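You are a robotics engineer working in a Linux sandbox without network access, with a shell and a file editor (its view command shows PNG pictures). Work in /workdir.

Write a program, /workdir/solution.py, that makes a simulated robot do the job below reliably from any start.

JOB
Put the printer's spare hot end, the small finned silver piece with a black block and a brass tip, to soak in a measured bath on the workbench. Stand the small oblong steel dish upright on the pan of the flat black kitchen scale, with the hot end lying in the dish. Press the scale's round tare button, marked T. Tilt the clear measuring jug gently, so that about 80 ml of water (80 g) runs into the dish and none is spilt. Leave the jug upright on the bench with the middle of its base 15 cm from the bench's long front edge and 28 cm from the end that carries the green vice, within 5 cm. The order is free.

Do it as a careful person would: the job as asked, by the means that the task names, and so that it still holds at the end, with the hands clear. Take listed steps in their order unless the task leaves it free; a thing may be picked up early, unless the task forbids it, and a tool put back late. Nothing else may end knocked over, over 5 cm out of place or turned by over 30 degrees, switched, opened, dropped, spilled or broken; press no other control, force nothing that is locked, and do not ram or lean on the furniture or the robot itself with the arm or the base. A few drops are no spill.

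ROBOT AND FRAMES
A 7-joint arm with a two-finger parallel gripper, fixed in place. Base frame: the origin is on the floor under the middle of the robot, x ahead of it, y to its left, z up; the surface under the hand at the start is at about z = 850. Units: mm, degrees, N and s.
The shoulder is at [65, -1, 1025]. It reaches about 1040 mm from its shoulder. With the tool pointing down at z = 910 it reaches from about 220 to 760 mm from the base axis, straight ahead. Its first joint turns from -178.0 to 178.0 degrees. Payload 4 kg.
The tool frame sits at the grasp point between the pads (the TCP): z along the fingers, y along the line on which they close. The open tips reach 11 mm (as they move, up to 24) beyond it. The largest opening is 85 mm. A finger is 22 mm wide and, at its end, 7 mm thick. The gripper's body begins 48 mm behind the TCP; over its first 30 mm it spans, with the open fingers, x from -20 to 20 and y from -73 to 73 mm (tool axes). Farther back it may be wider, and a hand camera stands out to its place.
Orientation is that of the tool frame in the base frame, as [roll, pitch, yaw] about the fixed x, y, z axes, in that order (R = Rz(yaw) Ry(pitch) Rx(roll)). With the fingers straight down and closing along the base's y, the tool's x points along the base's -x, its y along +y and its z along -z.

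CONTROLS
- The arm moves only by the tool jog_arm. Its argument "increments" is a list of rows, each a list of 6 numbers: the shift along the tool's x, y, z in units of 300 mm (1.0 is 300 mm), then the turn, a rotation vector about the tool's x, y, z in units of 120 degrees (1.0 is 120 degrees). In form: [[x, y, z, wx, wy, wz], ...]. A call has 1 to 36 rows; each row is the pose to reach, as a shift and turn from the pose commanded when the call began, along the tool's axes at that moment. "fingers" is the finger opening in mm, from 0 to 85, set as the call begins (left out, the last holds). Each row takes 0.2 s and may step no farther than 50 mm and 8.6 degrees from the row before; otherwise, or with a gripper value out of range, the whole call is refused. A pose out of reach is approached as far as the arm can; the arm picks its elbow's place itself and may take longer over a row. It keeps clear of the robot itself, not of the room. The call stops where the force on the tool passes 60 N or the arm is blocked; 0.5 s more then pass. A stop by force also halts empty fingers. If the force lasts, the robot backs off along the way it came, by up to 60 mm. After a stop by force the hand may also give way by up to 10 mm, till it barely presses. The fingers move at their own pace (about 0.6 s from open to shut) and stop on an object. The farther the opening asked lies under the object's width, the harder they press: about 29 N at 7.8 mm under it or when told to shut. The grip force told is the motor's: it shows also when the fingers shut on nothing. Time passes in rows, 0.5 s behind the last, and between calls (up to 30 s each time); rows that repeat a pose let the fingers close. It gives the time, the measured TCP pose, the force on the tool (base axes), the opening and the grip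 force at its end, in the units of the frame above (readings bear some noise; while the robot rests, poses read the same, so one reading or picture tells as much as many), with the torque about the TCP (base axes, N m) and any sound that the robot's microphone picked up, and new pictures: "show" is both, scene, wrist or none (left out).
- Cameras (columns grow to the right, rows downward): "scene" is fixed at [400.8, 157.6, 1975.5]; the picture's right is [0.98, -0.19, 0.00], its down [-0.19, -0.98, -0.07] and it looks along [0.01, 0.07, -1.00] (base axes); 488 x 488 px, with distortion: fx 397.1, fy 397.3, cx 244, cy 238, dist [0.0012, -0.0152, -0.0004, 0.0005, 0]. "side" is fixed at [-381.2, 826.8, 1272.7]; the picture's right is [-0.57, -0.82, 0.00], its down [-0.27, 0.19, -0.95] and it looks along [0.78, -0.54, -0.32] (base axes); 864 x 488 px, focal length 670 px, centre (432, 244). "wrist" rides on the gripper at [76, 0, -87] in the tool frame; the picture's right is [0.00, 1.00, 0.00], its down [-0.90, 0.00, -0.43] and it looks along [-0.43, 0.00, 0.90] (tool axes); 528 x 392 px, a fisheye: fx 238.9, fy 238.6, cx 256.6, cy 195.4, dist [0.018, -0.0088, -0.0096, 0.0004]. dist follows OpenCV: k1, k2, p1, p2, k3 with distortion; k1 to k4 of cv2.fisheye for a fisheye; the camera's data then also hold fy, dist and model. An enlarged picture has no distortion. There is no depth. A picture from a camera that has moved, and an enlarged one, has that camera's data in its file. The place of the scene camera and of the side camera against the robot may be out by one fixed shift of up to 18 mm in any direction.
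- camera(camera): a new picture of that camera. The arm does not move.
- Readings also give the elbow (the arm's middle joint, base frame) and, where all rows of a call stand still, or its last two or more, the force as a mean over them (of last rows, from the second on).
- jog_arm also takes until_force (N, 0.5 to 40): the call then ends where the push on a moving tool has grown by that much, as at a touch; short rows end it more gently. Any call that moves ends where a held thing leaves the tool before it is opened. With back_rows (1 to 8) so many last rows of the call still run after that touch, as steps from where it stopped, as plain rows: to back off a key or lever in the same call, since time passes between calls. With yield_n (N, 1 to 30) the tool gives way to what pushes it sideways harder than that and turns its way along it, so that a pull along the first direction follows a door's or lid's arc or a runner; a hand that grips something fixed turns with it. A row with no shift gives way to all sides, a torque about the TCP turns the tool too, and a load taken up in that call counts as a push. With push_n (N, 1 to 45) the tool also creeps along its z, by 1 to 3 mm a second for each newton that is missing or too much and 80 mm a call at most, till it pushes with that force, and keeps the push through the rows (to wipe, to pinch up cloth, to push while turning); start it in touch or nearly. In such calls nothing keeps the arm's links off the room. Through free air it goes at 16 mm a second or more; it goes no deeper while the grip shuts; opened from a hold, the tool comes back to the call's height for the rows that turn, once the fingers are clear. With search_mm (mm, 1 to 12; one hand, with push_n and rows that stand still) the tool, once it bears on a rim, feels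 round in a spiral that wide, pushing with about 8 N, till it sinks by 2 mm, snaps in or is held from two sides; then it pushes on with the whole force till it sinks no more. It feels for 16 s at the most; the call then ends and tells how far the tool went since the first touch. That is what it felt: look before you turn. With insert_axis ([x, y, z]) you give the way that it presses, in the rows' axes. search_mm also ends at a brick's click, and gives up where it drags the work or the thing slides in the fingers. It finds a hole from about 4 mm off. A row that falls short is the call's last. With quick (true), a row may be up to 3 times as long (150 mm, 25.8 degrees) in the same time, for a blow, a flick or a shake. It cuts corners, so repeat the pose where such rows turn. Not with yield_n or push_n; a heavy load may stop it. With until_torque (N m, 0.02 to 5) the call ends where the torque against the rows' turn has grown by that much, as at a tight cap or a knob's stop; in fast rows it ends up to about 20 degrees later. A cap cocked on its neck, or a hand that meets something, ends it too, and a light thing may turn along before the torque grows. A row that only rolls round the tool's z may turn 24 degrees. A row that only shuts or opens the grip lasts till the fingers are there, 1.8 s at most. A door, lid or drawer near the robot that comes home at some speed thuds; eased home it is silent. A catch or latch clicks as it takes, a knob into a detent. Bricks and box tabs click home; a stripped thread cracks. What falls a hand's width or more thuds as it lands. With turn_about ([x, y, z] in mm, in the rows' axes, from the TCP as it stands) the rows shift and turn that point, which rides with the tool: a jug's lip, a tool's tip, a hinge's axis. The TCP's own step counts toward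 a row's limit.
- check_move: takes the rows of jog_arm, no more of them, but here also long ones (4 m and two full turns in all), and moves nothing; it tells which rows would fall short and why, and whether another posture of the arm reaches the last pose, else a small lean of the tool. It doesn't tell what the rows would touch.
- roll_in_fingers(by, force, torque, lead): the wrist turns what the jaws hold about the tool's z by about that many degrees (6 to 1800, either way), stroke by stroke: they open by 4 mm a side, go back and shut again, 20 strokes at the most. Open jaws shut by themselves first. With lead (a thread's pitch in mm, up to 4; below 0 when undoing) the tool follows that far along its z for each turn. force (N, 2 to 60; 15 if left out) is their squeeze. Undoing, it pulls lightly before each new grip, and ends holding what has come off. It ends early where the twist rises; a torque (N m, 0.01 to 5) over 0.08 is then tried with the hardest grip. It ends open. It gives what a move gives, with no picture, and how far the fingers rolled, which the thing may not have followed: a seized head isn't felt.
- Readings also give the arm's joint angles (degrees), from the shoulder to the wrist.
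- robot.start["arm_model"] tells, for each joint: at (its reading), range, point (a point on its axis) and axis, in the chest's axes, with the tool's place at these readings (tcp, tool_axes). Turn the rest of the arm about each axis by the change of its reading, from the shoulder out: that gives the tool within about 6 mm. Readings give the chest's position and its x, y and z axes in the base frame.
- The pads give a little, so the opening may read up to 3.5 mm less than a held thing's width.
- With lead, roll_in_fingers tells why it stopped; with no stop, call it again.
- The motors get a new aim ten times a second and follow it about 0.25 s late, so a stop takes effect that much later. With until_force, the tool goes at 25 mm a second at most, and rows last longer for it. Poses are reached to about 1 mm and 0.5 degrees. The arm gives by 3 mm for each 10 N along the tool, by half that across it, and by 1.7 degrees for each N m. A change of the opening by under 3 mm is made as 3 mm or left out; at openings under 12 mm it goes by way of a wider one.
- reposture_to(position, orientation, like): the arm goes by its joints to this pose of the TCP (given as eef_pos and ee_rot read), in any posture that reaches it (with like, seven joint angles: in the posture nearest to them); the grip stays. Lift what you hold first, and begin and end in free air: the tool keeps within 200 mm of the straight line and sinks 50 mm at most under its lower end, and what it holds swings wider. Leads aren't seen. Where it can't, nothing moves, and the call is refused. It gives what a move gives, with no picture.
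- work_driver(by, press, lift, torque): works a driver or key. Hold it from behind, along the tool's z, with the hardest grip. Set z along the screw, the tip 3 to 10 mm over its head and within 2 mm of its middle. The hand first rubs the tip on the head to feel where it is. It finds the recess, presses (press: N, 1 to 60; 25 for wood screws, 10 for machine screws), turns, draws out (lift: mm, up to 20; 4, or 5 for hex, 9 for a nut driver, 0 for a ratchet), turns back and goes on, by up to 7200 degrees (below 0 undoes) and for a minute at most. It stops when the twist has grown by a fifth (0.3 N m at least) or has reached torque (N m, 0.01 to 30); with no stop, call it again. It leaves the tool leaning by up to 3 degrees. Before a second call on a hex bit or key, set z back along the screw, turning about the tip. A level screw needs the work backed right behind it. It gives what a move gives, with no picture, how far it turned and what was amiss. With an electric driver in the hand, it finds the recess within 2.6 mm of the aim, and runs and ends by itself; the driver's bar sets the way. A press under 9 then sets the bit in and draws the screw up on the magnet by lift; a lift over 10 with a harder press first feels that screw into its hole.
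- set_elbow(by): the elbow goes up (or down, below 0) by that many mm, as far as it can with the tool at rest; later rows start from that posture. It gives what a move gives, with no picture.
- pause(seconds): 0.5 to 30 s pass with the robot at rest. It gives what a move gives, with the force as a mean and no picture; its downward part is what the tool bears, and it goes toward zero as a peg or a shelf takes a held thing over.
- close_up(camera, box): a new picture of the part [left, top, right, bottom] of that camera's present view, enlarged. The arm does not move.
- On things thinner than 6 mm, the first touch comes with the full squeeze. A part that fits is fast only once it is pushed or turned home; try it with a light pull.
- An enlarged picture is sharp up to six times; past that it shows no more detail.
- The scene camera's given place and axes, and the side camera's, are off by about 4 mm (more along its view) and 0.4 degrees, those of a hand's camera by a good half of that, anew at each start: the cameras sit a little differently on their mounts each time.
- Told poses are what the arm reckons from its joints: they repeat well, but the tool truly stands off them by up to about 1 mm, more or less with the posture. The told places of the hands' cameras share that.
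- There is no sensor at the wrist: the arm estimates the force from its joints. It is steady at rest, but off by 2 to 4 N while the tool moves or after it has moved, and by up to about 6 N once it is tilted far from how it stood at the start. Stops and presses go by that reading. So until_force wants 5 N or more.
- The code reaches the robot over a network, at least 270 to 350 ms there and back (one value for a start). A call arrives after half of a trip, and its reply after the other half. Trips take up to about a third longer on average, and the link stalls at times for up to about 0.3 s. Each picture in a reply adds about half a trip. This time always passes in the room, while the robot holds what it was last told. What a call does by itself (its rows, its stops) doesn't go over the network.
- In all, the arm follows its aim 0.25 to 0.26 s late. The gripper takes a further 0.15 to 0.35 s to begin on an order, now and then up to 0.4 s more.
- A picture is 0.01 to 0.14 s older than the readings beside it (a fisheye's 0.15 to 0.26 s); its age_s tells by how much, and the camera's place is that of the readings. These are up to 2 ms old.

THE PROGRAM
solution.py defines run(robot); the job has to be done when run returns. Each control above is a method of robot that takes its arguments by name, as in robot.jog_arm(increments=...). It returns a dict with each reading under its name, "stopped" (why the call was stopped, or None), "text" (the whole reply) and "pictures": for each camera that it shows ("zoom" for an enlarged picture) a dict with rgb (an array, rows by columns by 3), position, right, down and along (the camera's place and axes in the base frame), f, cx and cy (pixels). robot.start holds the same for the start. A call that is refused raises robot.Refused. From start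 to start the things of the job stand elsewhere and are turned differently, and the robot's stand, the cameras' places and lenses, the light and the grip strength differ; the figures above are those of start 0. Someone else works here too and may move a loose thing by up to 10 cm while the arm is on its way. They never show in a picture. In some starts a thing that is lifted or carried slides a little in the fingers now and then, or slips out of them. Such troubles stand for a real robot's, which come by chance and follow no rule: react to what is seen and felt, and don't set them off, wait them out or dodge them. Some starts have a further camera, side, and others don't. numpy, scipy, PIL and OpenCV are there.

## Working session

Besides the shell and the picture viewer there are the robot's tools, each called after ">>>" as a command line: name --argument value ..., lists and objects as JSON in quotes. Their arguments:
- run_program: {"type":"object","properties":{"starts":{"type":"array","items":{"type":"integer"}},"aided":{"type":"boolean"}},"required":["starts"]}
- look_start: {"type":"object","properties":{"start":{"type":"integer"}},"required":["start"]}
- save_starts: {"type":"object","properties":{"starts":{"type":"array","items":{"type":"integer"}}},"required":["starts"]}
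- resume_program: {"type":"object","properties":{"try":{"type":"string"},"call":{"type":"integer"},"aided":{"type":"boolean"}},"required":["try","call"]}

Start 0 reads:
time: 0.0
eef_pos: [141.3, 348.8, 1181.0]
ee_rot: [-180.0, 0.0, 180.0]
force: [0.0, 0.0, 0.0]
moment: [0.0, 0.0, 0.0]
finger_gap: 85.0
finger_force: 0.0
joint angles: [76.6, 6.5, 0.0, 74.8, 0.0, 98.7, 103.3]
elbow: [75.9, 45.0, 1443.0]
chest position: [-0.1, -0.2, 1024.9]
chest axes: [[1.0, 0.0, 0.0], [0.0, 1.0, 0.0], [0.0, 0.0, 1.0]]
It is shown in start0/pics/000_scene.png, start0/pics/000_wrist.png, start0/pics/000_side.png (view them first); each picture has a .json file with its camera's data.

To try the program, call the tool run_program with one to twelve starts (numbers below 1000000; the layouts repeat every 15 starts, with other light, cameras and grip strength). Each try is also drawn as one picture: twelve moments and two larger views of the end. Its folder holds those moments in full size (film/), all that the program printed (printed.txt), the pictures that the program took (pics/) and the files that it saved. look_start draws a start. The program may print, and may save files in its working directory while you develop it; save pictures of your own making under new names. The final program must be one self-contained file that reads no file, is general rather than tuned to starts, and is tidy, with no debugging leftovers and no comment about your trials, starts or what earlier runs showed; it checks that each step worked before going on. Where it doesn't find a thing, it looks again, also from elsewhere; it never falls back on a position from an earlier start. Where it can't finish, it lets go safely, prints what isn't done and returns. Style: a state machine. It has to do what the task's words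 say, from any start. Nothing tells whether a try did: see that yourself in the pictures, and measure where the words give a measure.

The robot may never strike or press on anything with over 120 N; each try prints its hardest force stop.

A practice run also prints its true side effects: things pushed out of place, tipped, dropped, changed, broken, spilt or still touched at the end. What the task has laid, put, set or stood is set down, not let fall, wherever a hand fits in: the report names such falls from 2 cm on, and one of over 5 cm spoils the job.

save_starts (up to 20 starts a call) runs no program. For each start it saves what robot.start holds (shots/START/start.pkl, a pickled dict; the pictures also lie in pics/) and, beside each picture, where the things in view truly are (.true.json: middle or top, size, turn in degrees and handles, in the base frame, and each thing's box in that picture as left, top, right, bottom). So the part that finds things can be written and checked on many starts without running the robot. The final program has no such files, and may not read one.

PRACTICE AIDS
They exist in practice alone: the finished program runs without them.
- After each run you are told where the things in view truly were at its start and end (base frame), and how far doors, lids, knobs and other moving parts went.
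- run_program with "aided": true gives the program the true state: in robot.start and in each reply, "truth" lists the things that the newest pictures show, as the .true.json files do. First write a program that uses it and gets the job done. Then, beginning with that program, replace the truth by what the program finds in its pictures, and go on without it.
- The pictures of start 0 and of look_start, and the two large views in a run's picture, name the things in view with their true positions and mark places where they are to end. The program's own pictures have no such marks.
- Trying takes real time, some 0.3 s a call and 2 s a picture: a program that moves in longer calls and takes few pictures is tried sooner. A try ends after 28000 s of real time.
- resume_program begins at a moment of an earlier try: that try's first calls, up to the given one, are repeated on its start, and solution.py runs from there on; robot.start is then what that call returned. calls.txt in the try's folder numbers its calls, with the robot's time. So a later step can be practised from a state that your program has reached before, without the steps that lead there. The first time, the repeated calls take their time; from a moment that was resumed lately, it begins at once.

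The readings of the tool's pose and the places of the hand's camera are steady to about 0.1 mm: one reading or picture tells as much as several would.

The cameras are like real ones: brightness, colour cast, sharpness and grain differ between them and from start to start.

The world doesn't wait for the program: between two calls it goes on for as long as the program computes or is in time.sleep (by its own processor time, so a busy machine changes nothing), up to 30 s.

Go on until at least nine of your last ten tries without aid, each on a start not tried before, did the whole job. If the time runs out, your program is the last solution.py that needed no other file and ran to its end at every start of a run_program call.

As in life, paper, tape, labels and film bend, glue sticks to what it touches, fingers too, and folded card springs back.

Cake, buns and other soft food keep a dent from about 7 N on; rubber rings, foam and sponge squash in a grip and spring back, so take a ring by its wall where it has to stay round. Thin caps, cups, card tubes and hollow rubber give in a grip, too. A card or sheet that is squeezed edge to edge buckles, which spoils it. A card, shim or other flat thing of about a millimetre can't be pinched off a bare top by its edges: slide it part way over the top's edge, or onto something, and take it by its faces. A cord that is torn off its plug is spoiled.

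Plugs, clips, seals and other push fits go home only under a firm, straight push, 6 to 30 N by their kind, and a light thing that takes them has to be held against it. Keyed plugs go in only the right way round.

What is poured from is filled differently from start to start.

```bash
cd /workdir; ls -laR . | head -50; cat start0/pics/*.json; nproc; free -g; python3 -c "import cv2, scipy, numpy; print(cv2.__version__, scipy.__version__, numpy.__version__)"; pip list 2>/dev/null
```

```text
.:
total 16
drwxr-xr-x  4 agent agent 4096 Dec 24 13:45 .
drwxr-xr-x 22 root  root  4096 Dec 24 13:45 ..
drwxr-xr-x  2 agent agent 4096 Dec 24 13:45 pics
drwxr-xr-x  3 agent agent 4096 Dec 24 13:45 start0

./pics:
total 8
drwxr-xr-x 2 agent agent 4096 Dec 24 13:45 .
drwxr-xr-x 4 agent agent 4096 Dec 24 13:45 ..

./start0:
total 12
drwxr-xr-x 3 agent agent 4096 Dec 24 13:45 .
drwxr-xr-x 4 agent agent 4096 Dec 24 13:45 ..
drwxr-xr-x 2 agent agent 4096 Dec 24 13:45 pics

./start0/pics:
total 1376
drwxr-xr-x 2 agent agent   4096 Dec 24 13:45 .
drwxr-xr-x 3 agent agent   4096 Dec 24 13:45 ..
-rw-r--r-- 1 agent agent    274 Jan  1  1970 000_scene.json
-rw-r--r-- 1 agent agent 418131 Jan  1  1970 000_scene.png
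-rw-r--r-- 1 agent agent    198 Jan  1  1970 000_side.json
-rw-r--r-- 1 agent agent 639847 Jan  1  1970 000_side.png
-rw-r--r-- 1 agent agent    269 Jan  1  1970 000_wrist.json
-rw-r--r-- 1 agent agent 322622 Jan  1  1970 000_wrist.png
{"position": [400.8, 157.6, 1975.5], "right": [0.9808, -0.1948, 0.0], "down": [-0.1943, -0.9781, -0.0745], "along": [0.0145, 0.073, -0.9972], "f": 397.1, "cx": 244.0, "cy": 238.0, "fy": 397.3, "dist": [0.0012, -0.0152, -0.0004, 0.0005, 0], "model": "radial", "age_s": 0.032}{"position": [-381.2, 826.8, 1272.7], "right": [-0.5721, -0.8202, 0.0], "down": [-0.2662, 0.1857, -0.9458], "along": [0.7758, -0.5411, -0.3246], "f": 670.4, "cx": 432.0, "cy": 244.0, "age_s": 0.042}{"position": [65.7, 348.5, 1268.2], "right": [0.0014, 1.0, 0.0002], "down": [0.9029, -0.0013, 0.4297], "along": [0.4297, -0.0004, -0.9029], "f": 238.9, "cx": 256.6, "cy": 195.4, "fy": 238.6, "dist": [0.018, -0.0088, -0.0096, 0.0004], "model": "fisheye", "age_s": 0.232}2
               total        used        free      shared  buff/cache   available
Mem:               3           0           3           0           0           3
Swap:              0           0           0
4.12.0 1.16.1 2.3.5
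```

View /workdir/start0/pics/000_scene.png

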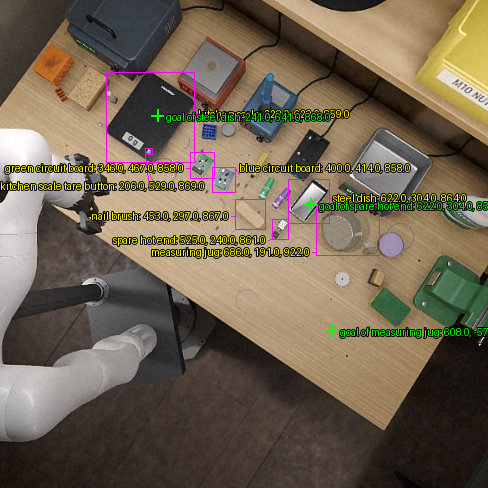

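View /workdir/start0/pics/000_wrist.png

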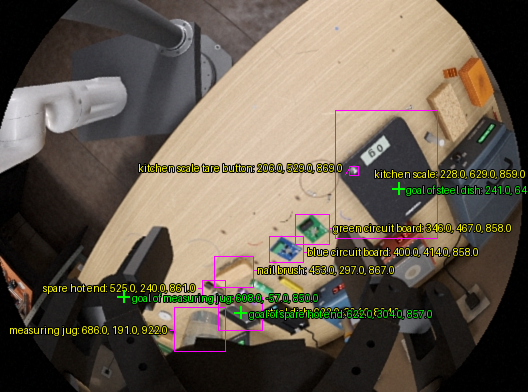

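View /workdir/start0/pics/000_side.png

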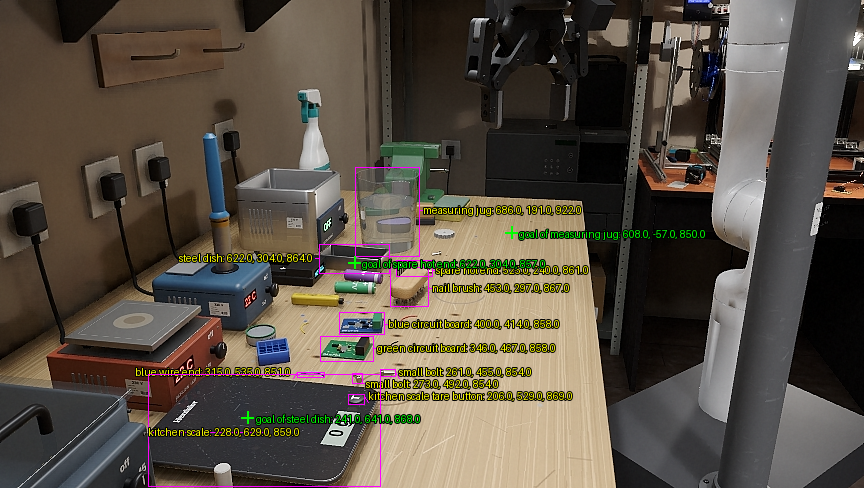

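>>> save_starts --starts '[0,1,2,3,4,5,6,7,8,9,10,11,12,13,14,15,16,17,18,19]'

```text
shots/0: start.pkl, pics/000_scene.true.json, pics/000_wrist.true.json, pics/000_side.true.json
shots/1: start.pkl, pics/000_scene.true.json, pics/000_wrist.true.json, pics/000_side.true.json
shots/2: start.pkl, pics/000_scene.true.json, pics/000_wrist.true.json, pics/000_side.true.json
shots/3: start.pkl, pics/000_scene.true.json, pics/000_wrist.true.json, pics/000_side.true.json
shots/4: start.pkl, pics/000_scene.true.json, pics/000_wrist.true.json, pics/000_side.true.json
shots/5: start.pkl, pics/000_scene.true.json, pics/000_wrist.true.json, pics/000_side.true.json
shots/6: start.pkl, pics/000_scene.true.json, pics/000_wrist.true.json, pics/000_side.true.json
shots/7: start.pkl, pics/000_scene.true.json, pics/000_wrist.true.json, pics/000_side.true.json
shots/8: start.pkl, pics/000_scene.true.json, pics/000_wrist.true.json, pics/000_side.true.json
shots/9: start.pkl, pics/000_scene.true.json, pics/000_wrist.true.json, pics/000_side.true.json
shots/10: start.pkl, pics/000_scene.true.json, pics/000_wrist.true.json, pics/000_side.true.json
shots/11: start.pkl, pics/000_scene.true.json, pics/000_wrist.true.json, pics/000_side.true.json
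shots/12: start.pkl, pics/000_scene.true.json, pics/000_wrist.true.json, pics/000_side.true.json
shots/13: start.pkl, pics/000_scene.true.json, pics/000_wrist.true.json, pics/000_side.true.json
shots/14: start.pkl, pics/000_scene.true.json, pics/000_wrist.true.json, pics/000_side.true.json
shots/15: start.pkl, pics/000_scene.true.json, pics/000_wrist.true.json, pics/000_side.true.json
shots/16: start.pkl, pics/000_scene.true.json, pics/000_wrist.true.json, pics/000_side.true.json
shots/17: start.pkl, pics/000_scene.true.json, pics/000_wrist.true.json, pics/000_side.true.json
shots/18: start.pkl, pics/000_scene.true.json, pics/000_wrist.true.json, pics/000_side.true.json
shots/19: start.pkl, pics/000_scene.true.json, pics/000_wrist.true.json, pics/000_side.true.json
```

```bash
cd /workdir; ls -R shots/0; cat shots/0/pics/000_scene.true.json; echo; cat shots/0/pics/000_side.true.json; echo; python3 -c "
import pickle
d=pickle.load(open('shots/0/start.pkl','rb'))
for k,v in d.items():
    if k=='pictures':
        for c,p in v.items(): print(c,{a:(b if a!='rgb' else b.shape) for a,b in p.items()})
    else: print(k,repr(v))
"
```

```text
shots/0:
pics
start.pkl

shots/0/pics:
000_scene.json
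000_scene.png
000_scene.true.json
000_side.json
000_side.png
000_side.true.json
000_wrist.json
000_wrist.png
000_wrist.true.json
{"time_s": 0.0, "things": [{"name": "spare hot end", "centre": [525.0, 240.0, 861.0], "size": [62.0, 22.0, 22.0], "yaw": -136.0, "tilt": 0, "foot_top_z": [850.0, 872.0], "box": [272, 219, 288, 239]}, {"name": "steel dish", "centre": [622.0, 304.0, 864.0], "size": [115.0, 60.0, 28.0], "yaw": -139.0, "tilt": 0, "foot_top_z": [850.0, 878.0], "box": [288, 179, 329, 223]}, {"name": "kitchen scale tare button", "centre": [206.0, 529.0, 869.0], "handles": [[206.0, 529.0, 871.0]], "moves": "slides", "axis": [0.0, 0.0, -1.0], "now": -0.0, "shut_open": [0.0, 2.0], "box": [145, 148, 152, 154]}, {"name": "measuring jug", "centre": [686.0, 191.0, 922.0], "size": [173.0, 120.0, 145.0], "yaw": -45.0, "tilt": 0, "foot_top_z": [850.0, 995.0], "handles": [[743.0, 134.0, 930.0]], "box": [316, 204, 379, 255]}, {"name": "workbench", "top": [403.0, 346.0, 850.0], "size": [540.0, 1360.0], "yaw": -135.0}, {"name": "kitchen scale pan", "top": [241.0, 641.0, 868.0], "size": [146.0, 140.0], "yaw": -45.0}, {"name": "small bolt", "centre": [261.0, 455.0, 854.0], "size": [18.0, 7.0, 7.0], "yaw": -115.0, "tilt": 0, "foot_top_z": [850.0, 857.0]}, {"name": "small bolt", "centre": [273.0, 492.0, 854.0], "size": [18.0, 7.0, 7.0], "yaw": -5.0, "tilt": 0, "foot_top_z": [850.0, 857.0]}, {"name": "green circuit board", "centre": [346.0, 467.0, 858.0], "size": [60.0, 45.0, 16.0], "yaw": -135.0, "tilt": 0, "foot_top_z": [850.0, 866.0], "box": [190, 152, 214, 178]}, {"name": "blue wire end", "centre": [315.0, 535.0, 851.0], "size": [37.0, 13.0, 3.0], "yaw": -120.0, "tilt": 0, "foot_top_z": [850.0, 852.0]}, {"name": "blue circuit board", "centre": [400.0, 414.0, 858.0], "size": [60.0, 45.0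, 16.0], "yaw": -125.0, "tilt": 0, "foot_top_z": [850.0, 866.0], "box": [212, 167, 235, 192]}, {"name": "kitchen scale", "centre": [228.0, 629.0, 859.0], "size": [170.0, 220.0, 18.0], "yaw": -45.0, "tilt": 0, "foot_top_z": [850.0, 868.0], "box": [106, 72, 194, 162]}, {"name": "nail brush", "centre": [453.0, 297.0, 867.0], "size": [95.0, 36.0, 34.0], "yaw": -53.0, "tilt": 0, "foot_top_z": [850.0, 884.0], "box": [235, 199, 265, 229]}]}
{"time_s": 0.0, "things": [{"name": "spare hot end", "centre": [525.0, 240.0, 861.0], "size": [62.0, 22.0, 22.0], "yaw": -136.0, "tilt": 0, "foot_top_z": [850.0, 872.0], "box": [396, 260, 432, 276]}, {"name": "steel dish", "centre": [622.0, 304.0, 864.0], "size": [115.0, 60.0, 28.0], "yaw": -139.0, "tilt": 0, "foot_top_z": [850.0, 878.0], "box": [319, 244, 389, 273]}, {"name": "kitchen scale tare button", "centre": [206.0, 529.0, 869.0], "handles": [[206.0, 529.0, 871.0]], "moves": "slides", "axis": [0.0, 0.0, -1.0], "now": -0.0, "shut_open": [0.0, 2.0], "box": [348, 394, 364, 404]}, {"name": "measuring jug", "centre": [686.0, 191.0, 922.0], "size": [173.0, 120.0, 145.0], "yaw": -45.0, "tilt": 0, "foot_top_z": [850.0, 995.0], "handles": [[743.0, 134.0, 930.0]], "box": [355, 167, 419, 256]}, {"name": "workbench", "top": [403.0, 346.0, 850.0], "size": [540.0, 1360.0], "yaw": -135.0}, {"name": "kitchen scale pan", "top": [241.0, 641.0, 868.0], "size": [146.0, 140.0], "yaw": -45.0}, {"name": "small bolt", "centre": [261.0, 455.0, 854.0], "size": [18.0, 7.0, 7.0], "yaw": -115.0, "tilt": 0, "foot_top_z": [850.0, 857.0], "box": [380, 369, 395, 376]}, {"name": "small bolt", "centre": [273.0, 492.0, 854.0], "size": [18.0, 7.0, 7.0], "yaw": -5.0, "tilt": 0, "foot_top_z": [850.0, 857.0], "box": [352, 373, 362, 383]}, {"name": "green circuit board", "centre":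 [346.0, 467.0, 858.0], "size": [60.0, 45.0, 16.0], "yaw": -135.0, "tilt": 0, "foot_top_z": [850.0, 866.0], "box": [320, 336, 373, 361]}, {"name": "blue wire end", "centre": [315.0, 535.0, 851.0], "size": [37.0, 13.0, 3.0], "yaw": -120.0, "tilt": 0, "foot_top_z": [850.0, 852.0], "box": [297, 372, 324, 377]}, {"name": "blue circuit board", "centre": [400.0, 414.0, 858.0], "size": [60.0, 45.0, 16.0], "yaw": -125.0, "tilt": 0, "foot_top_z": [850.0, 866.0], "box": [339, 312, 384, 334]}, {"name": "kitchen scale", "centre": [228.0, 629.0, 859.0], "size": [170.0, 220.0, 18.0], "yaw": -45.0, "tilt": 0, "foot_top_z": [850.0, 868.0], "box": [148, 374, 380, 486]}, {"name": "nail brush", "centre": [453.0, 297.0, 867.0], "size": [95.0, 36.0, 34.0], "yaw": -53.0, "tilt": 0, "foot_top_z": [850.0, 884.0], "box": [390, 267, 428, 306]}]}
stopped None
text 'time: 0.0\neef_pos: [141.3, 348.8, 1181.0]\nee_rot: [-180.0, 0.0, 180.0]\nforce: [0.0, 0.0, 0.0]\nmoment: [0.0, 0.0, 0.0]\nfinger_gap: 85.0\nfinger_force: 0.0\njoint angles: [76.6, 6.5, 0.0, 74.8, 0.0, 98.7, 103.3]\nelbow: [75.9, 45.0, 1443.0]\nchest position: [-0.1, -0.2, 1024.9]\nchest axes: [[1.0, 0.0, 0.0], [0.0, 1.0, 0.0], [0.0, 0.0, 1.0]]'
time 0.0
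eef_pos [141.3, 348.8, 1181.0]
ee_rot [-180.0, 0.0, 180.0]
force [0.0, 0.0, 0.0]
moment [0.0, 0.0, 0.0]
finger_gap 85.0
finger_force 0.0
joint angles [76.6, 6.5, 0.0, 74.8, 0.0, 98.7, 103.3]
elbow [75.9, 45.0, 1443.0]
chest position [-0.1, -0.2, 1024.9]
chest axes [[1.0, 0.0, 0.0], [0.0, 1.0, 0.0], [0.0, 0.0, 1.0]]
scene {'position': array([ 400.8,  157.6, 1975.5]), 'right': array([ 0.9808, -0.1948,  0.    ]), 'down': array([-0.1943, -0.9781, -0.0745]), 'along': array([ 0.0145,  0.073 , -0.9972]), 'f': 397.1, 'cx': 244.0, 'cy': 238.0, 'fy': 397.3, 'dist': array([ 0.0012, -0.0152, -0.0004,  0.0005,  0.    ]), 'model': 'radial', 'age_s': 0.032, 'rgb': (488, 488, 3)}
wrist {'position': array([  65.7,  348.5, 1268.2]), 'right': array([1.4e-03, 1.0e+00, 2.0e-04]), 'down': array([ 0.9029, -0.0013,  0.4297]), 'along': array([ 4.297e-01, -4.000e-04, -9.029e-01]), 'f': 238.9, 'cx': 256.6, 'cy': 195.4, 'fy': 238.6, 'dist': array([ 0.018 , -0.0088, -0.0096,  0.0004]), 'model': 'fisheye', 'age_s': 0.232, 'rgb': (392, 528, 3)}
side {'position': array([-381.2,  826.8, 1272.7]), 'right': array([-0.5721, -0.8202,  0.    ]), 'down': array([-0.2662,  0.1857, -0.9458]), 'along': array([ 0.7758, -0.5411, -0.3246]), 'f': 670.4, 'cx': 432.0, 'cy': 244.0, 'age_s': 0.042, 'rgb': (488, 864, 3)}
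arm_model {'at': [76.63, 6.49, -0.02, 74.81, -0.01, 98.72, 103.32], 'range': [[-175.0, 175.0], [-126.0, 126.0], [-175.0, 175.0], [2.0, 145.0], [-175.0, 175.0], [-117.0, 117.0], [-175.0, 175.0]], 'point': [[60.0, 0.0, -128.4], [65.2, -1.2, 0.0], [76.9, 20.4, 209.0], [76.2, 45.0, 418.1], [117.6, 246.9, 449.6], [141.6, 348.9, 465.6], [141.4, 348.9, 298.2]], 'axis': [[0.0, 0.0, 1.0], [-0.9729, 0.2313, 0.0], [-0.0261, -0.1099, -0.9936], [-0.973, 0.2309, 0.0], [-0.2283, -0.9618, -0.1514], [-0.973, 0.2309, 0.0003], [0.0003, 0.0001, 1.0]], 'slides': [False, False, False, False, False, False, False], 'tcp': [141.4, 348.9, 156.1], 'tool_axes': [[-1.0, 0.0005, 0.0003], [0.0005, 1.0, -0.0001], [-0.0003, -0.0001, -1.0]]}
```

```bash
cd /workdir; mkdir -p dev; cat > dev/ls_truth.py <<'E'
import json,pickle,glob,sys
import numpy as np
for s in range(20):
    d=pickle.load(open(f'shots/{s}/start.pkl','rb'))
    th={}
    for f in glob.glob(f'shots/{s}/pics/*.true.json'):
        for t in json.load(open(f))['things']: th[t['name']]=t
    print('==',s,d['eef_pos'],d['ee_rot'],d['joint angles'],list(d['pictures']),d['pictures']['scene']['position'],d['pictures']['scene']['f'],d['chest position'], d['pictures'].get('side',{}).get('position'))
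    for n in ['workbench','spare hot end','steel dish','measuring jug','kitchen scale','kitchen scale pan','kitchen scale tare button']:
        t=th.get(n)
        if t: print('   ',n,t.get('centre',t.get('top')),t.get('size'),t.get('yaw'),t.get('handles',''))
    print('    others',[n for n in th if n not in ['workbench','spare hot end','steel dish','measuring jug','kitchen scale','kitchen scale pan','kitchen scale tare button']])
E
python3 dev/ls_truth.py
python3 -c "
from PIL import Image
for k in range(2):
    im=Image.new('RGB',(488*4,488*2))
    for i in range(8):
        s=k*8+i
        im.paste(Image.open(f'shots/{s}/pics/000_scene.png'),(488*(i%4),488*(i//4)))
    im.save(f'dev/m{k}.png')
"
```

```text
== 0 [141.3, 348.8, 1181.0] [-180.0, 0.0, 180.0] [76.6, 6.5, 0.0, 74.8, 0.0, 98.7, 103.3] ['scene', 'wrist', 'side'] [ 400.8  157.6 1975.5] 397.1 [-0.1, -0.2, 1024.9] [-381.2  826.8 1272.7]
    workbench [403.0, 346.0, 850.0] [540.0, 1360.0] -135.0 
    spare hot end [525.0, 240.0, 861.0] [62.0, 22.0, 22.0] -136.0 
    steel dish [622.0, 304.0, 864.0] [115.0, 60.0, 28.0] -139.0 
    measuring jug [686.0, 191.0, 922.0] [173.0, 120.0, 145.0] -45.0 [[743.0, 134.0, 930.0]]
    kitchen scale [228.0, 629.0, 859.0] [170.0, 220.0, 18.0] -45.0 
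    kitchen scale pan [241.0, 641.0, 868.0] [146.0, 140.0] -45.0 
    kitchen scale tare button [206.0, 529.0, 869.0] None None [[206.0, 529.0, 871.0]]
    others ['small bolt', 'green circuit board', 'blue wire end', 'blue circuit board', 'nail brush']
== 1 [166.9, 337.0, 1129.1] [-180.0, 0.0, -180.0] [72.0, 5.4, -0.2, 85.5, 0.0, 89.1, 107.8] ['scene', 'wrist', 'side'] [  26.8  545.2 1907. ] 439.8 [-0.1, -0.1, 1024.8] [-481.3  742.3 1320. ]
    workbench [368.0, 382.0, 850.0] [540.0, 1360.0] -135.0 
    spare hot end [512.0, 272.0, 861.0] [62.0, 22.0, 22.0] 176.0 
    steel dish [587.0, 340.0, 864.0] [115.0, 60.0, 28.0] -139.0 
    measuring jug [650.0, 226.0, 922.0] [173.0, 120.0, 145.0] -45.0 [[707.0, 170.0, 930.0]]
    kitchen scale [193.0, 664.0, 859.0] [170.0, 220.0, 18.0] -45.0 
    kitchen scale pan [206.0, 677.0, 868.0] [146.0, 140.0] -45.0 
    kitchen scale tare button [171.0, 564.0, 869.0] None None [[171.0, 564.0, 871.0]]
    others ['small bolt', 'green circuit board', 'blue circuit board', 'nail brush', 'blue wire end', 'half printed block', 'green battery cell', 'solder wire dispenser']
== 2 [394.7, 235.4, 1124.9] [-180.0, 0.0, 180.0] [32.4, 13.1, -3.4, 77.0, 0.8, 89.9, 144.3] ['scene', 'wrist', 'side'] [ 287.9  -63.8 1914.2] 423.4 [-0.2, -0.1, 1024.9] [ 165.  -583.1 1375.7]
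    workbench [474.0, 347.0, 850.0] [540.0, 1360.0] -135.0 
    spare hot end [605.0, 237.0, 861.0] [62.0, 22.0, 22.0] -155.0 
    steel dish [693.0, 304.0, 864.0] [115.0, 60.0, 28.0] -139.0 
    measuring jug [757.0, 191.0, 922.0] [173.0, 120.0, 145.0] -45.0 [[813.0, 134.0, 930.0]]
    kitchen scale pan [312.0, 641.0, 868.0] [146.0, 140.0] -45.0 
    kitchen scale tare button [277.0, 529.0, 869.0] None None [[277.0, 529.0, 871.0]]
    others ['nail brush', 'blue circuit board', 'green battery cell', 'green circuit board', 'small bolt', 'purple battery cell', 'solder wire dispenser', 'cordless soldering iron']
== 3 [372.6, -55.3, 1179.1] [-179.9, 0.1, -179.9] [-124.9, -25.7, -72.5, 79.9, -25.6, 106.5, -133.5] ['scene', 'wrist', 'side'] [ 494.1  167.1 1972.9] 441.4 [0.1, -0.1, 1024.8] [-154.8 1063.7 1226.4]
    workbench [438.0, 382.0, 850.0] [540.0, 1360.0] -135.0 
    spare hot end [597.0, 267.0, 861.0] [62.0, 22.0, 22.0] -105.0 
    steel dish [482.0, 190.0, 864.0] [115.0, 60.0, 28.0] 9.0 
    measuring jug [721.0, 226.0, 922.0] [173.0, 120.0, 145.0] -45.0 [[778.0, 170.0, 930.0]]
    kitchen scale pan [276.0, 677.0, 868.0] [146.0, 140.0] -45.0 
    kitchen scale tare button [242.0, 564.0, 869.0] None None [[242.0, 564.0, 871.0]]
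    others []
== 4 [225.7, 300.7, 1138.6] [180.0, 0.0, -179.9] [60.5, 4.0, -0.4, 85.4, 0.0, 90.7, 119.1] ['scene', 'wrist', 'side'] [ 590.6  -31.  1922.4] 425.4 [-0.1, -0.0, 1024.8] [1003.  -449.7 1255.5]
    workbench [474.0, 347.0, 850.0] [540.0, 1360.0] -135.0 
    spare hot end [633.0, 232.0, 861.0] [62.0, 22.0, 22.0] -105.0 
    steel dish [555.0, 138.0, 864.0] [115.0, 60.0, 28.0] 164.0 
    measuring jug [757.0, 191.0, 922.0] [173.0, 120.0, 145.0] -45.0 [[813.0, 134.0, 930.0]]
    kitchen scale [299.0, 629.0, 859.0] [170.0, 220.0, 18.0] -45.0 
    kitchen scale pan [312.0, 641.0, 868.0] [146.0, 140.0] -45.0 
    kitchen scale tare button [277.0, 529.0, 869.0] None None [[277.0, 529.0, 871.0]]
    others ['small bolt', 'green circuit board', 'blue circuit board', 'nail brush', 'half printed block']
== 5 [86.4, 366.0, 1199.6] [179.9, 0.0, 180.0] [87.5, 8.1, 2.3, 69.5, -0.4, 102.4, 94.7] ['scene', 'wrist', 'side'] [ 475.7  -36.6 1907.2] 391.8 [0.0, -0.0, 1024.8] [ 275.5 -613.2 1300.8]
    workbench [368.0, 382.0, 850.0] [540.0, 1360.0] -135.0 
    spare hot end [501.0, 273.0, 861.0] [62.0, 22.0, 22.0] -60.0 
    steel dish [587.0, 340.0, 864.0] [115.0, 60.0, 28.0] -139.0 
    measuring jug [650.0, 226.0, 922.0] [173.0, 120.0, 145.0] -45.0 [[707.0, 170.0, 930.0]]
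    kitchen scale pan [206.0, 677.0, 868.0] [146.0, 140.0] -45.0 
    kitchen scale tare button [171.0, 564.0, 869.0] None None [[171.0, 564.0, 871.0]]
    others ['green circuit board', 'blue circuit board']
== 6 [349.5, 138.9, 1208.3] [180.0, 0.0, 180.0] [25.8, 2.1, 0.4, 74.6, 0.0, 103.4, 154.6] ['scene', 'wrist', 'side'] [ 207.5  370.3 1971.8] 437.1 [0.0, 0.1, 1024.8] [ 255.3 -588.2 1387.2]
    workbench [438.0, 382.0, 850.0] [540.0, 1360.0] -135.0 
    spare hot end [597.0, 267.0, 861.0] [62.0, 22.0, 22.0] -105.0 
    steel dish [452.0, 233.0, 864.0] [115.0, 60.0, 28.0] 146.0 
    measuring jug [721.0, 226.0, 922.0] [173.0, 120.0, 145.0] -45.0 [[778.0, 169.0, 930.0]]
    kitchen scale pan [276.0, 677.0, 868.0] [146.0, 140.0] -45.0 
    kitchen scale tare button [242.0, 564.0, 869.0] None None [[242.0, 564.0, 871.0]]
    others ['nail brush', 'small bolt']
== 7 [418.1, 190.8, 1120.6] [-180.0, 0.0, 180.0] [1.4, 15.8, -36.7, 77.5, 9.4, 89.7, 143.0] ['scene', 'wrist', 'side'] [ 136.   436.8 1963.8] 430.9 [-0.1, 0.1, 1024.8] [1160.5 -599.1 1448.3]
    workbench [368.0, 382.0, 850.0] [540.0, 1360.0] -135.0 
    spare hot end [527.0, 267.0, 861.0] [62.0, 22.0, 22.0] -105.0 
    steel dish [433.0, 166.0, 864.0] [115.0, 60.0, 28.0] 114.0 
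    measuring jug [650.0, 226.0, 922.0] [173.0, 120.0, 145.0] -45.0 [[707.0, 170.0, 930.0]]
    kitchen scale pan [206.0, 677.0, 868.0] [146.0, 140.0] -45.0 
    kitchen scale tare button [171.0, 564.0, 869.0] None None [[171.0, 564.0, 871.0]]
    others ['nail brush', 'small bolt', 'purple battery cell', 'green battery cell', 'printed gear', 'blue circuit board', 'solder wire dispenser', 'black wire end', 'felt applicator', 'bath dial']
== 8 [158.3, 341.4, 1204.1] [179.9, 0.0, -179.9] [80.9, 6.4, 8.6, 70.6, -1.0, 103.0, 107.5] ['scene', 'wrist', 'side'] [ 510.8  -60.9 1928.1] 418.5 [-0.1, 0.0, 1024.9] [ 690.8 -603.6 1364.2]
    workbench [438.0, 311.0, 850.0] [540.0, 1360.0] -135.0 
    spare hot end [599.0, 203.0, 861.0] [62.0, 22.0, 22.0] 35.0 
    steel dish [513.0, 106.0, 864.0] [115.0, 60.0, 28.0] -128.0 
    measuring jug [721.0, 156.0, 922.0] [173.0, 120.0, 145.0] -45.0 [[778.0, 99.0, 930.0]]
    kitchen scale [264.0, 593.0, 859.0] [170.0, 220.0, 18.0] -45.0 
    kitchen scale pan [276.0, 606.0, 868.0] [146.0, 140.0] -45.0 
    kitchen scale tare button [242.0, 494.0, 869.0] None None [[242.0, 494.0, 871.0]]
    others ['green circuit board', 'blue circuit board']
== 9 [466.8, -82.8, 1111.6] [-180.0, 0.0, 180.0] [13.5, 14.8, 34.6, 79.2, -8.4, 88.4, -159.6] ['scene', 'wrist', 'side'] [ 324.   172.4 1984.2] 415.9 [0.0, 0.1, 1024.9] [-369.3  715.9 1369.1]
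    workbench [438.0, 311.0, 850.0] [540.0, 1360.0] -135.0 
    spare hot end [597.0, 197.0, 861.0] [62.0, 22.0, 22.0] -105.0 
    steel dish [468.0, 134.0, 864.0] [115.0, 60.0, 28.0] 122.0 
    measuring jug [721.0, 156.0, 922.0] [173.0, 120.0, 145.0] -45.0 [[778.0, 99.0, 930.0]]
    kitchen scale pan [276.0, 606.0, 868.0] [146.0, 140.0] -45.0 
    kitchen scale tare button [242.0, 494.0, 869.0] None None [[242.0, 494.0, 871.0]]
    others ['printed gear', 'nail brush', 'felt applicator', 'sponge']
== 10 [365.1, 91.3, 1150.2] [-180.0, 0.0, -180.0] [117.7, -20.2, 75.2, 88.4, 19.7, 96.5, 138.9] ['scene', 'wrist', 'side'] [ 495.5  137.2 1957.2] 465.0 [-0.1, -0.2, 1024.8] [ 808.2 -494.6 1228.8]
    workbench [368.0, 382.0, 850.0] [540.0, 1360.0] -135.0 
    spare hot end [527.0, 267.0, 861.0] [62.0, 22.0, 22.0] -105.0 
    steel dish [389.0, 216.0, 864.0] [115.0, 60.0, 28.0] -23.0 
    measuring jug [650.0, 226.0, 922.0] [173.0, 120.0, 145.0] -45.0 [[707.0, 170.0, 930.0]]
    kitchen scale pan [206.0, 677.0, 868.0] [146.0, 140.0] -45.0 
    kitchen scale tare button [171.0, 564.0, 869.0] None None [[171.0, 564.0, 871.0]]
    others ['small bolt', 'nail brush', 'printed gear', 'purple battery cell', 'green battery cell']
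== 11 [202.1, 317.8, 1183.3] [179.9, 0.0, 180.0] [69.1, 5.0, 3.9, 76.1, -0.4, 98.9, 114.8] ['scene', 'wrist', 'side'] [ 192.8  379.2 1963.7] 416.9 [-0.1, -0.2, 1024.7] [-535.1  578.  1202.9]
    workbench [403.0, 346.0, 850.0] [540.0, 1360.0] -135.0 
    spare hot end [550.0, 243.0, 861.0] [62.0, 22.0, 22.0] 141.0 
    steel dish [622.0, 304.0, 864.0] [115.0, 60.0, 28.0] -139.0 
    measuring jug [686.0, 191.0, 922.0] [173.0, 120.0, 145.0] -45.0 [[743.0, 134.0, 930.0]]
    kitchen scale [228.0, 629.0, 859.0] [170.0, 220.0, 18.0] -45.0 
    kitchen scale pan [241.0, 641.0, 868.0] [146.0, 140.0] -45.0 
    kitchen scale tare button [206.0, 529.0, 869.0] None None [[206.0, 529.0, 871.0]]
    others ['small bolt', 'red wire end', 'green circuit board', 'blue circuit board', 'nail brush', 'blue wire end', 'cordless soldering iron', 'half printed block']
== 12 [235.7, 293.3, 1170.1] [180.0, -0.1, 180.0] [60.5, 4.0, 1.8, 79.6, -0.1, 96.5, 121.3] ['scene', 'wrist', 'side'] [ 237.1  247.1 1987.2] 380.4 [0.1, -0.1, 1024.8] [ 643.9 -569.5 1270.2]
    workbench [368.0, 382.0, 850.0] [540.0, 1360.0] -135.0 
    spare hot end [525.0, 282.0, 861.0] [62.0, 22.0, 22.0] -100.0 
    steel dish [373.0, 263.0, 864.0] [115.0, 60.0, 28.0] -50.0 
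    measuring jug [651.0, 226.0, 922.0] [173.0, 120.0, 145.0] -45.0 [[707.0, 169.0, 930.0]]
    kitchen scale pan [206.0, 677.0, 868.0] [146.0, 140.0] -45.0 
    kitchen scale tare button [171.0, 564.0, 869.0] None None [[171.0, 564.0, 871.0]]
    others ['nail brush', 'blue circuit board', 'green circuit board', 'green battery cell', 'purple battery cell', 'cordless soldering iron', 'solder wire dispenser', 'half printed block', 'soldering dial']
== 13 [268.0, 264.3, 1186.4] [180.0, 0.0, 180.0] [54.3, 3.4, 3.0, 77.2, -0.2, 99.3, 128.7] ['scene', 'wrist', 'side'] [ 516.1  588.6 1911. ] 434.1 [-0.0, 0.0, 1024.7] [ 766.6 -564.2 1258.6]
    workbench [403.0, 347.0, 850.0] [540.0, 1360.0] -135.0 
    spare hot end [562.0, 232.0, 861.0] [62.0, 22.0, 22.0] -105.0 
    steel dish [466.0, 121.0, 864.0] [115.0, 60.0, 28.0] 171.0 
    measuring jug [686.0, 191.0, 922.0] [173.0, 120.0, 145.0] -45.0 [[743.0, 134.0, 930.0]]
    kitchen scale pan [241.0, 641.0, 868.0] [146.0, 140.0] -45.0 
    kitchen scale tare button [206.0, 529.0, 869.0] None None [[206.0, 529.0, 871.0]]
    others ['nail brush', 'blue circuit board', 'green circuit board', 'green battery cell', 'cordless soldering iron', 'purple battery cell', 'solder wire dispenser']
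== 14 [370.5, -65.0, 1136.9] [180.0, 0.0, 180.0] [-125.9, -28.7, -71.1, 88.0, -27.6, 100.7, -128.3] ['scene', 'wrist', 'side'] [ 416.8  203.3 1978.4] 450.5 [-0.1, 0.0, 1024.8] [-281.1  924.5 1303.5]
    workbench [403.0, 347.0, 850.0] [540.0, 1360.0] -135.0 
    spare hot end [536.0, 231.0, 861.0] [62.0, 22.0, 22.0] -149.0 
    steel dish [622.0, 304.0, 864.0] [115.0, 60.0, 28.0] -139.0 
    measuring jug [686.0, 191.0, 922.0] [173.0, 120.0, 145.0] -45.0 [[743.0, 134.0, 930.0]]
    kitchen scale pan [241.0, 641.0, 868.0] [146.0, 140.0] -45.0 
    kitchen scale tare button [206.0, 529.0, 869.0] None None [[206.0, 529.0, 871.0]]
    others ['printed gear']
== 15 [140.7, 349.5, 1181.4] [180.0, 0.1, 179.8] [78.9, 6.5, 2.5, 74.8, -0.2, 98.8, 103.3] ['scene', 'wrist', 'side'] [ 482.5  127.  1963. ] 448.6 [-0.2, -0.1, 1024.8] [ 406.6 -646.3 1295.6]
    workbench [403.0, 347.0, 850.0] [540.0, 1360.0] -135.0 
    spare hot end [525.0, 240.0, 861.0] [62.0, 22.0, 22.0] -136.0 
    steel dish [622.0, 304.0, 864.0] [115.0, 60.0, 28.0] -139.0 
    measuring jug [686.0, 191.0, 922.0] [173.0, 120.0, 145.0] -45.0 [[743.0, 134.0, 930.0]]
    kitchen scale [228.0, 629.0, 859.0] [170.0, 220.0, 18.0] -45.0 
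    kitchen scale pan [241.0, 641.0, 868.0] [146.0, 140.0] -45.0 
    kitchen scale tare button [206.0, 529.0, 869.0] None None [[206.0, 529.0, 871.0]]
    others ['green circuit board', 'blue circuit board', 'nail brush']
== 16 [254.9, 276.8, 1110.9] [-180.0, 0.0, -180.0] [53.7, 3.4, -1.0, 91.0, 0.1, 85.5, 125.3] ['scene', 'wrist', 'side'] [ 348.3  104.3 1963.2] 372.2 [0.0, -0.0, 1024.9] [-253.8  985.3 1372. ]
    workbench [368.0, 382.0, 850.0] [540.0, 1360.0] -135.0 
    spare hot end [512.0, 272.0, 861.0] [62.0, 22.0, 22.0] 176.0 
    steel dish [587.0, 340.0, 864.0] [115.0, 60.0, 28.0] -139.0 
    measuring jug [650.0, 226.0, 922.0] [173.0, 120.0, 145.0] -45.0 [[707.0, 170.0, 930.0]]
    kitchen scale pan [206.0, 677.0, 868.0] [146.0, 140.0] -45.0 
    kitchen scale tare button [171.0, 564.0, 869.0] None None [[171.0, 564.0, 871.0]]
    others ['nail brush', 'blue circuit board', 'small bolt', 'green circuit board', 'green battery cell', 'purple battery cell', 'solder wire dispenser', 'blue wire end', 'cordless soldering iron']
== 17 [227.9, 299.3, 1137.4] [180.0, 0.0, 180.0] [60.3, 3.9, -0.2, 85.6, 0.0, 90.4, 119.5] ['scene', 'wrist', 'side'] [ 493.7   79.5 1960.7] 358.1 [-0.1, -0.0, 1024.8] [ 566.8 -627.  1317.5]
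    workbench [474.0, 347.0, 850.0] [540.0, 1360.0] -135.0 
    spare hot end [605.0, 237.0, 861.0] [62.0, 22.0, 22.0] -155.0 
    steel dish [693.0, 304.0, 864.0] [115.0, 60.0, 28.0] -139.0 
    measuring jug [757.0, 191.0, 922.0] [173.0, 120.0, 145.0] -45.0 [[813.0, 134.0, 930.0]]
    kitchen scale [299.0, 629.0, 859.0] [170.0, 220.0, 18.0] -45.0 
    kitchen scale pan [312.0, 641.0, 868.0] [146.0, 140.0] -45.0 
    kitchen scale tare button [277.0, 529.0, 869.0] None None [[277.0, 529.0, 871.0]]
    others ['green circuit board', 'blue circuit board', 'nail brush', 'half printed block']
== 18 [335.6, 169.8, 1170.7] [-180.0, 0.0, -180.0] [20.0, 1.9, -11.9, 81.8, 0.4, 96.4, 148.1] ['scene', 'wrist', 'side'] [ 312.5   12.1 2307.2] 615.7 [-0.0, -0.0, 1024.7] [ 671.8 -557.1 1351.2]
    workbench [438.0, 382.0, 850.0] [540.0, 1360.0] -135.0 
    spare hot end [597.0, 267.0, 861.0] [62.0, 22.0, 22.0] -105.0 
    steel dish [482.0, 190.0, 864.0] [115.0, 60.0, 28.0] 9.0 
    measuring jug [721.0, 226.0, 922.0] [173.0, 120.0, 145.0] -45.0 [[778.0, 169.0, 930.0]]
    kitchen scale pan [276.0, 677.0, 868.0] [146.0, 140.0] -45.0 
    kitchen scale tare button [242.0, 564.0, 869.0] None None [[242.0, 564.0, 871.0]]
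    others ['nail brush', 'small bolt', 'blue circuit board', 'green battery cell', 'purple battery cell']
== 19 [451.7, 82.8, 1124.6] [180.0, -0.1, 180.0] [-28.9, 20.8, -60.7, 77.2, 18.0, 92.2, 150.5] ['scene', 'wrist', 'side'] [ 616.8  476.7 1937.5] 410.2 [-0.0, -0.1, 1024.9] [ 251.8 -638.8 1305.6]
    workbench [474.0, 346.0, 850.0] [540.0, 1360.0] -135.0 
    spare hot end [633.0, 232.0, 861.0] [62.0, 22.0, 22.0] -105.0 
    steel dish [555.0, 138.0, 864.0] [115.0, 60.0, 28.0] 164.0 
    measuring jug [757.0, 191.0, 922.0] [173.0, 120.0, 145.0] -45.0 [[813.0, 134.0, 930.0]]
    kitchen scale pan [312.0, 641.0, 868.0] [146.0, 140.0] -45.0 
    kitchen scale tare button [277.0, 529.0, 869.0] None None [[277.0, 529.0, 871.0]]
    others ['nail brush', 'printed gear', 'purple battery cell', 'green battery cell', 'blue circuit board']
```

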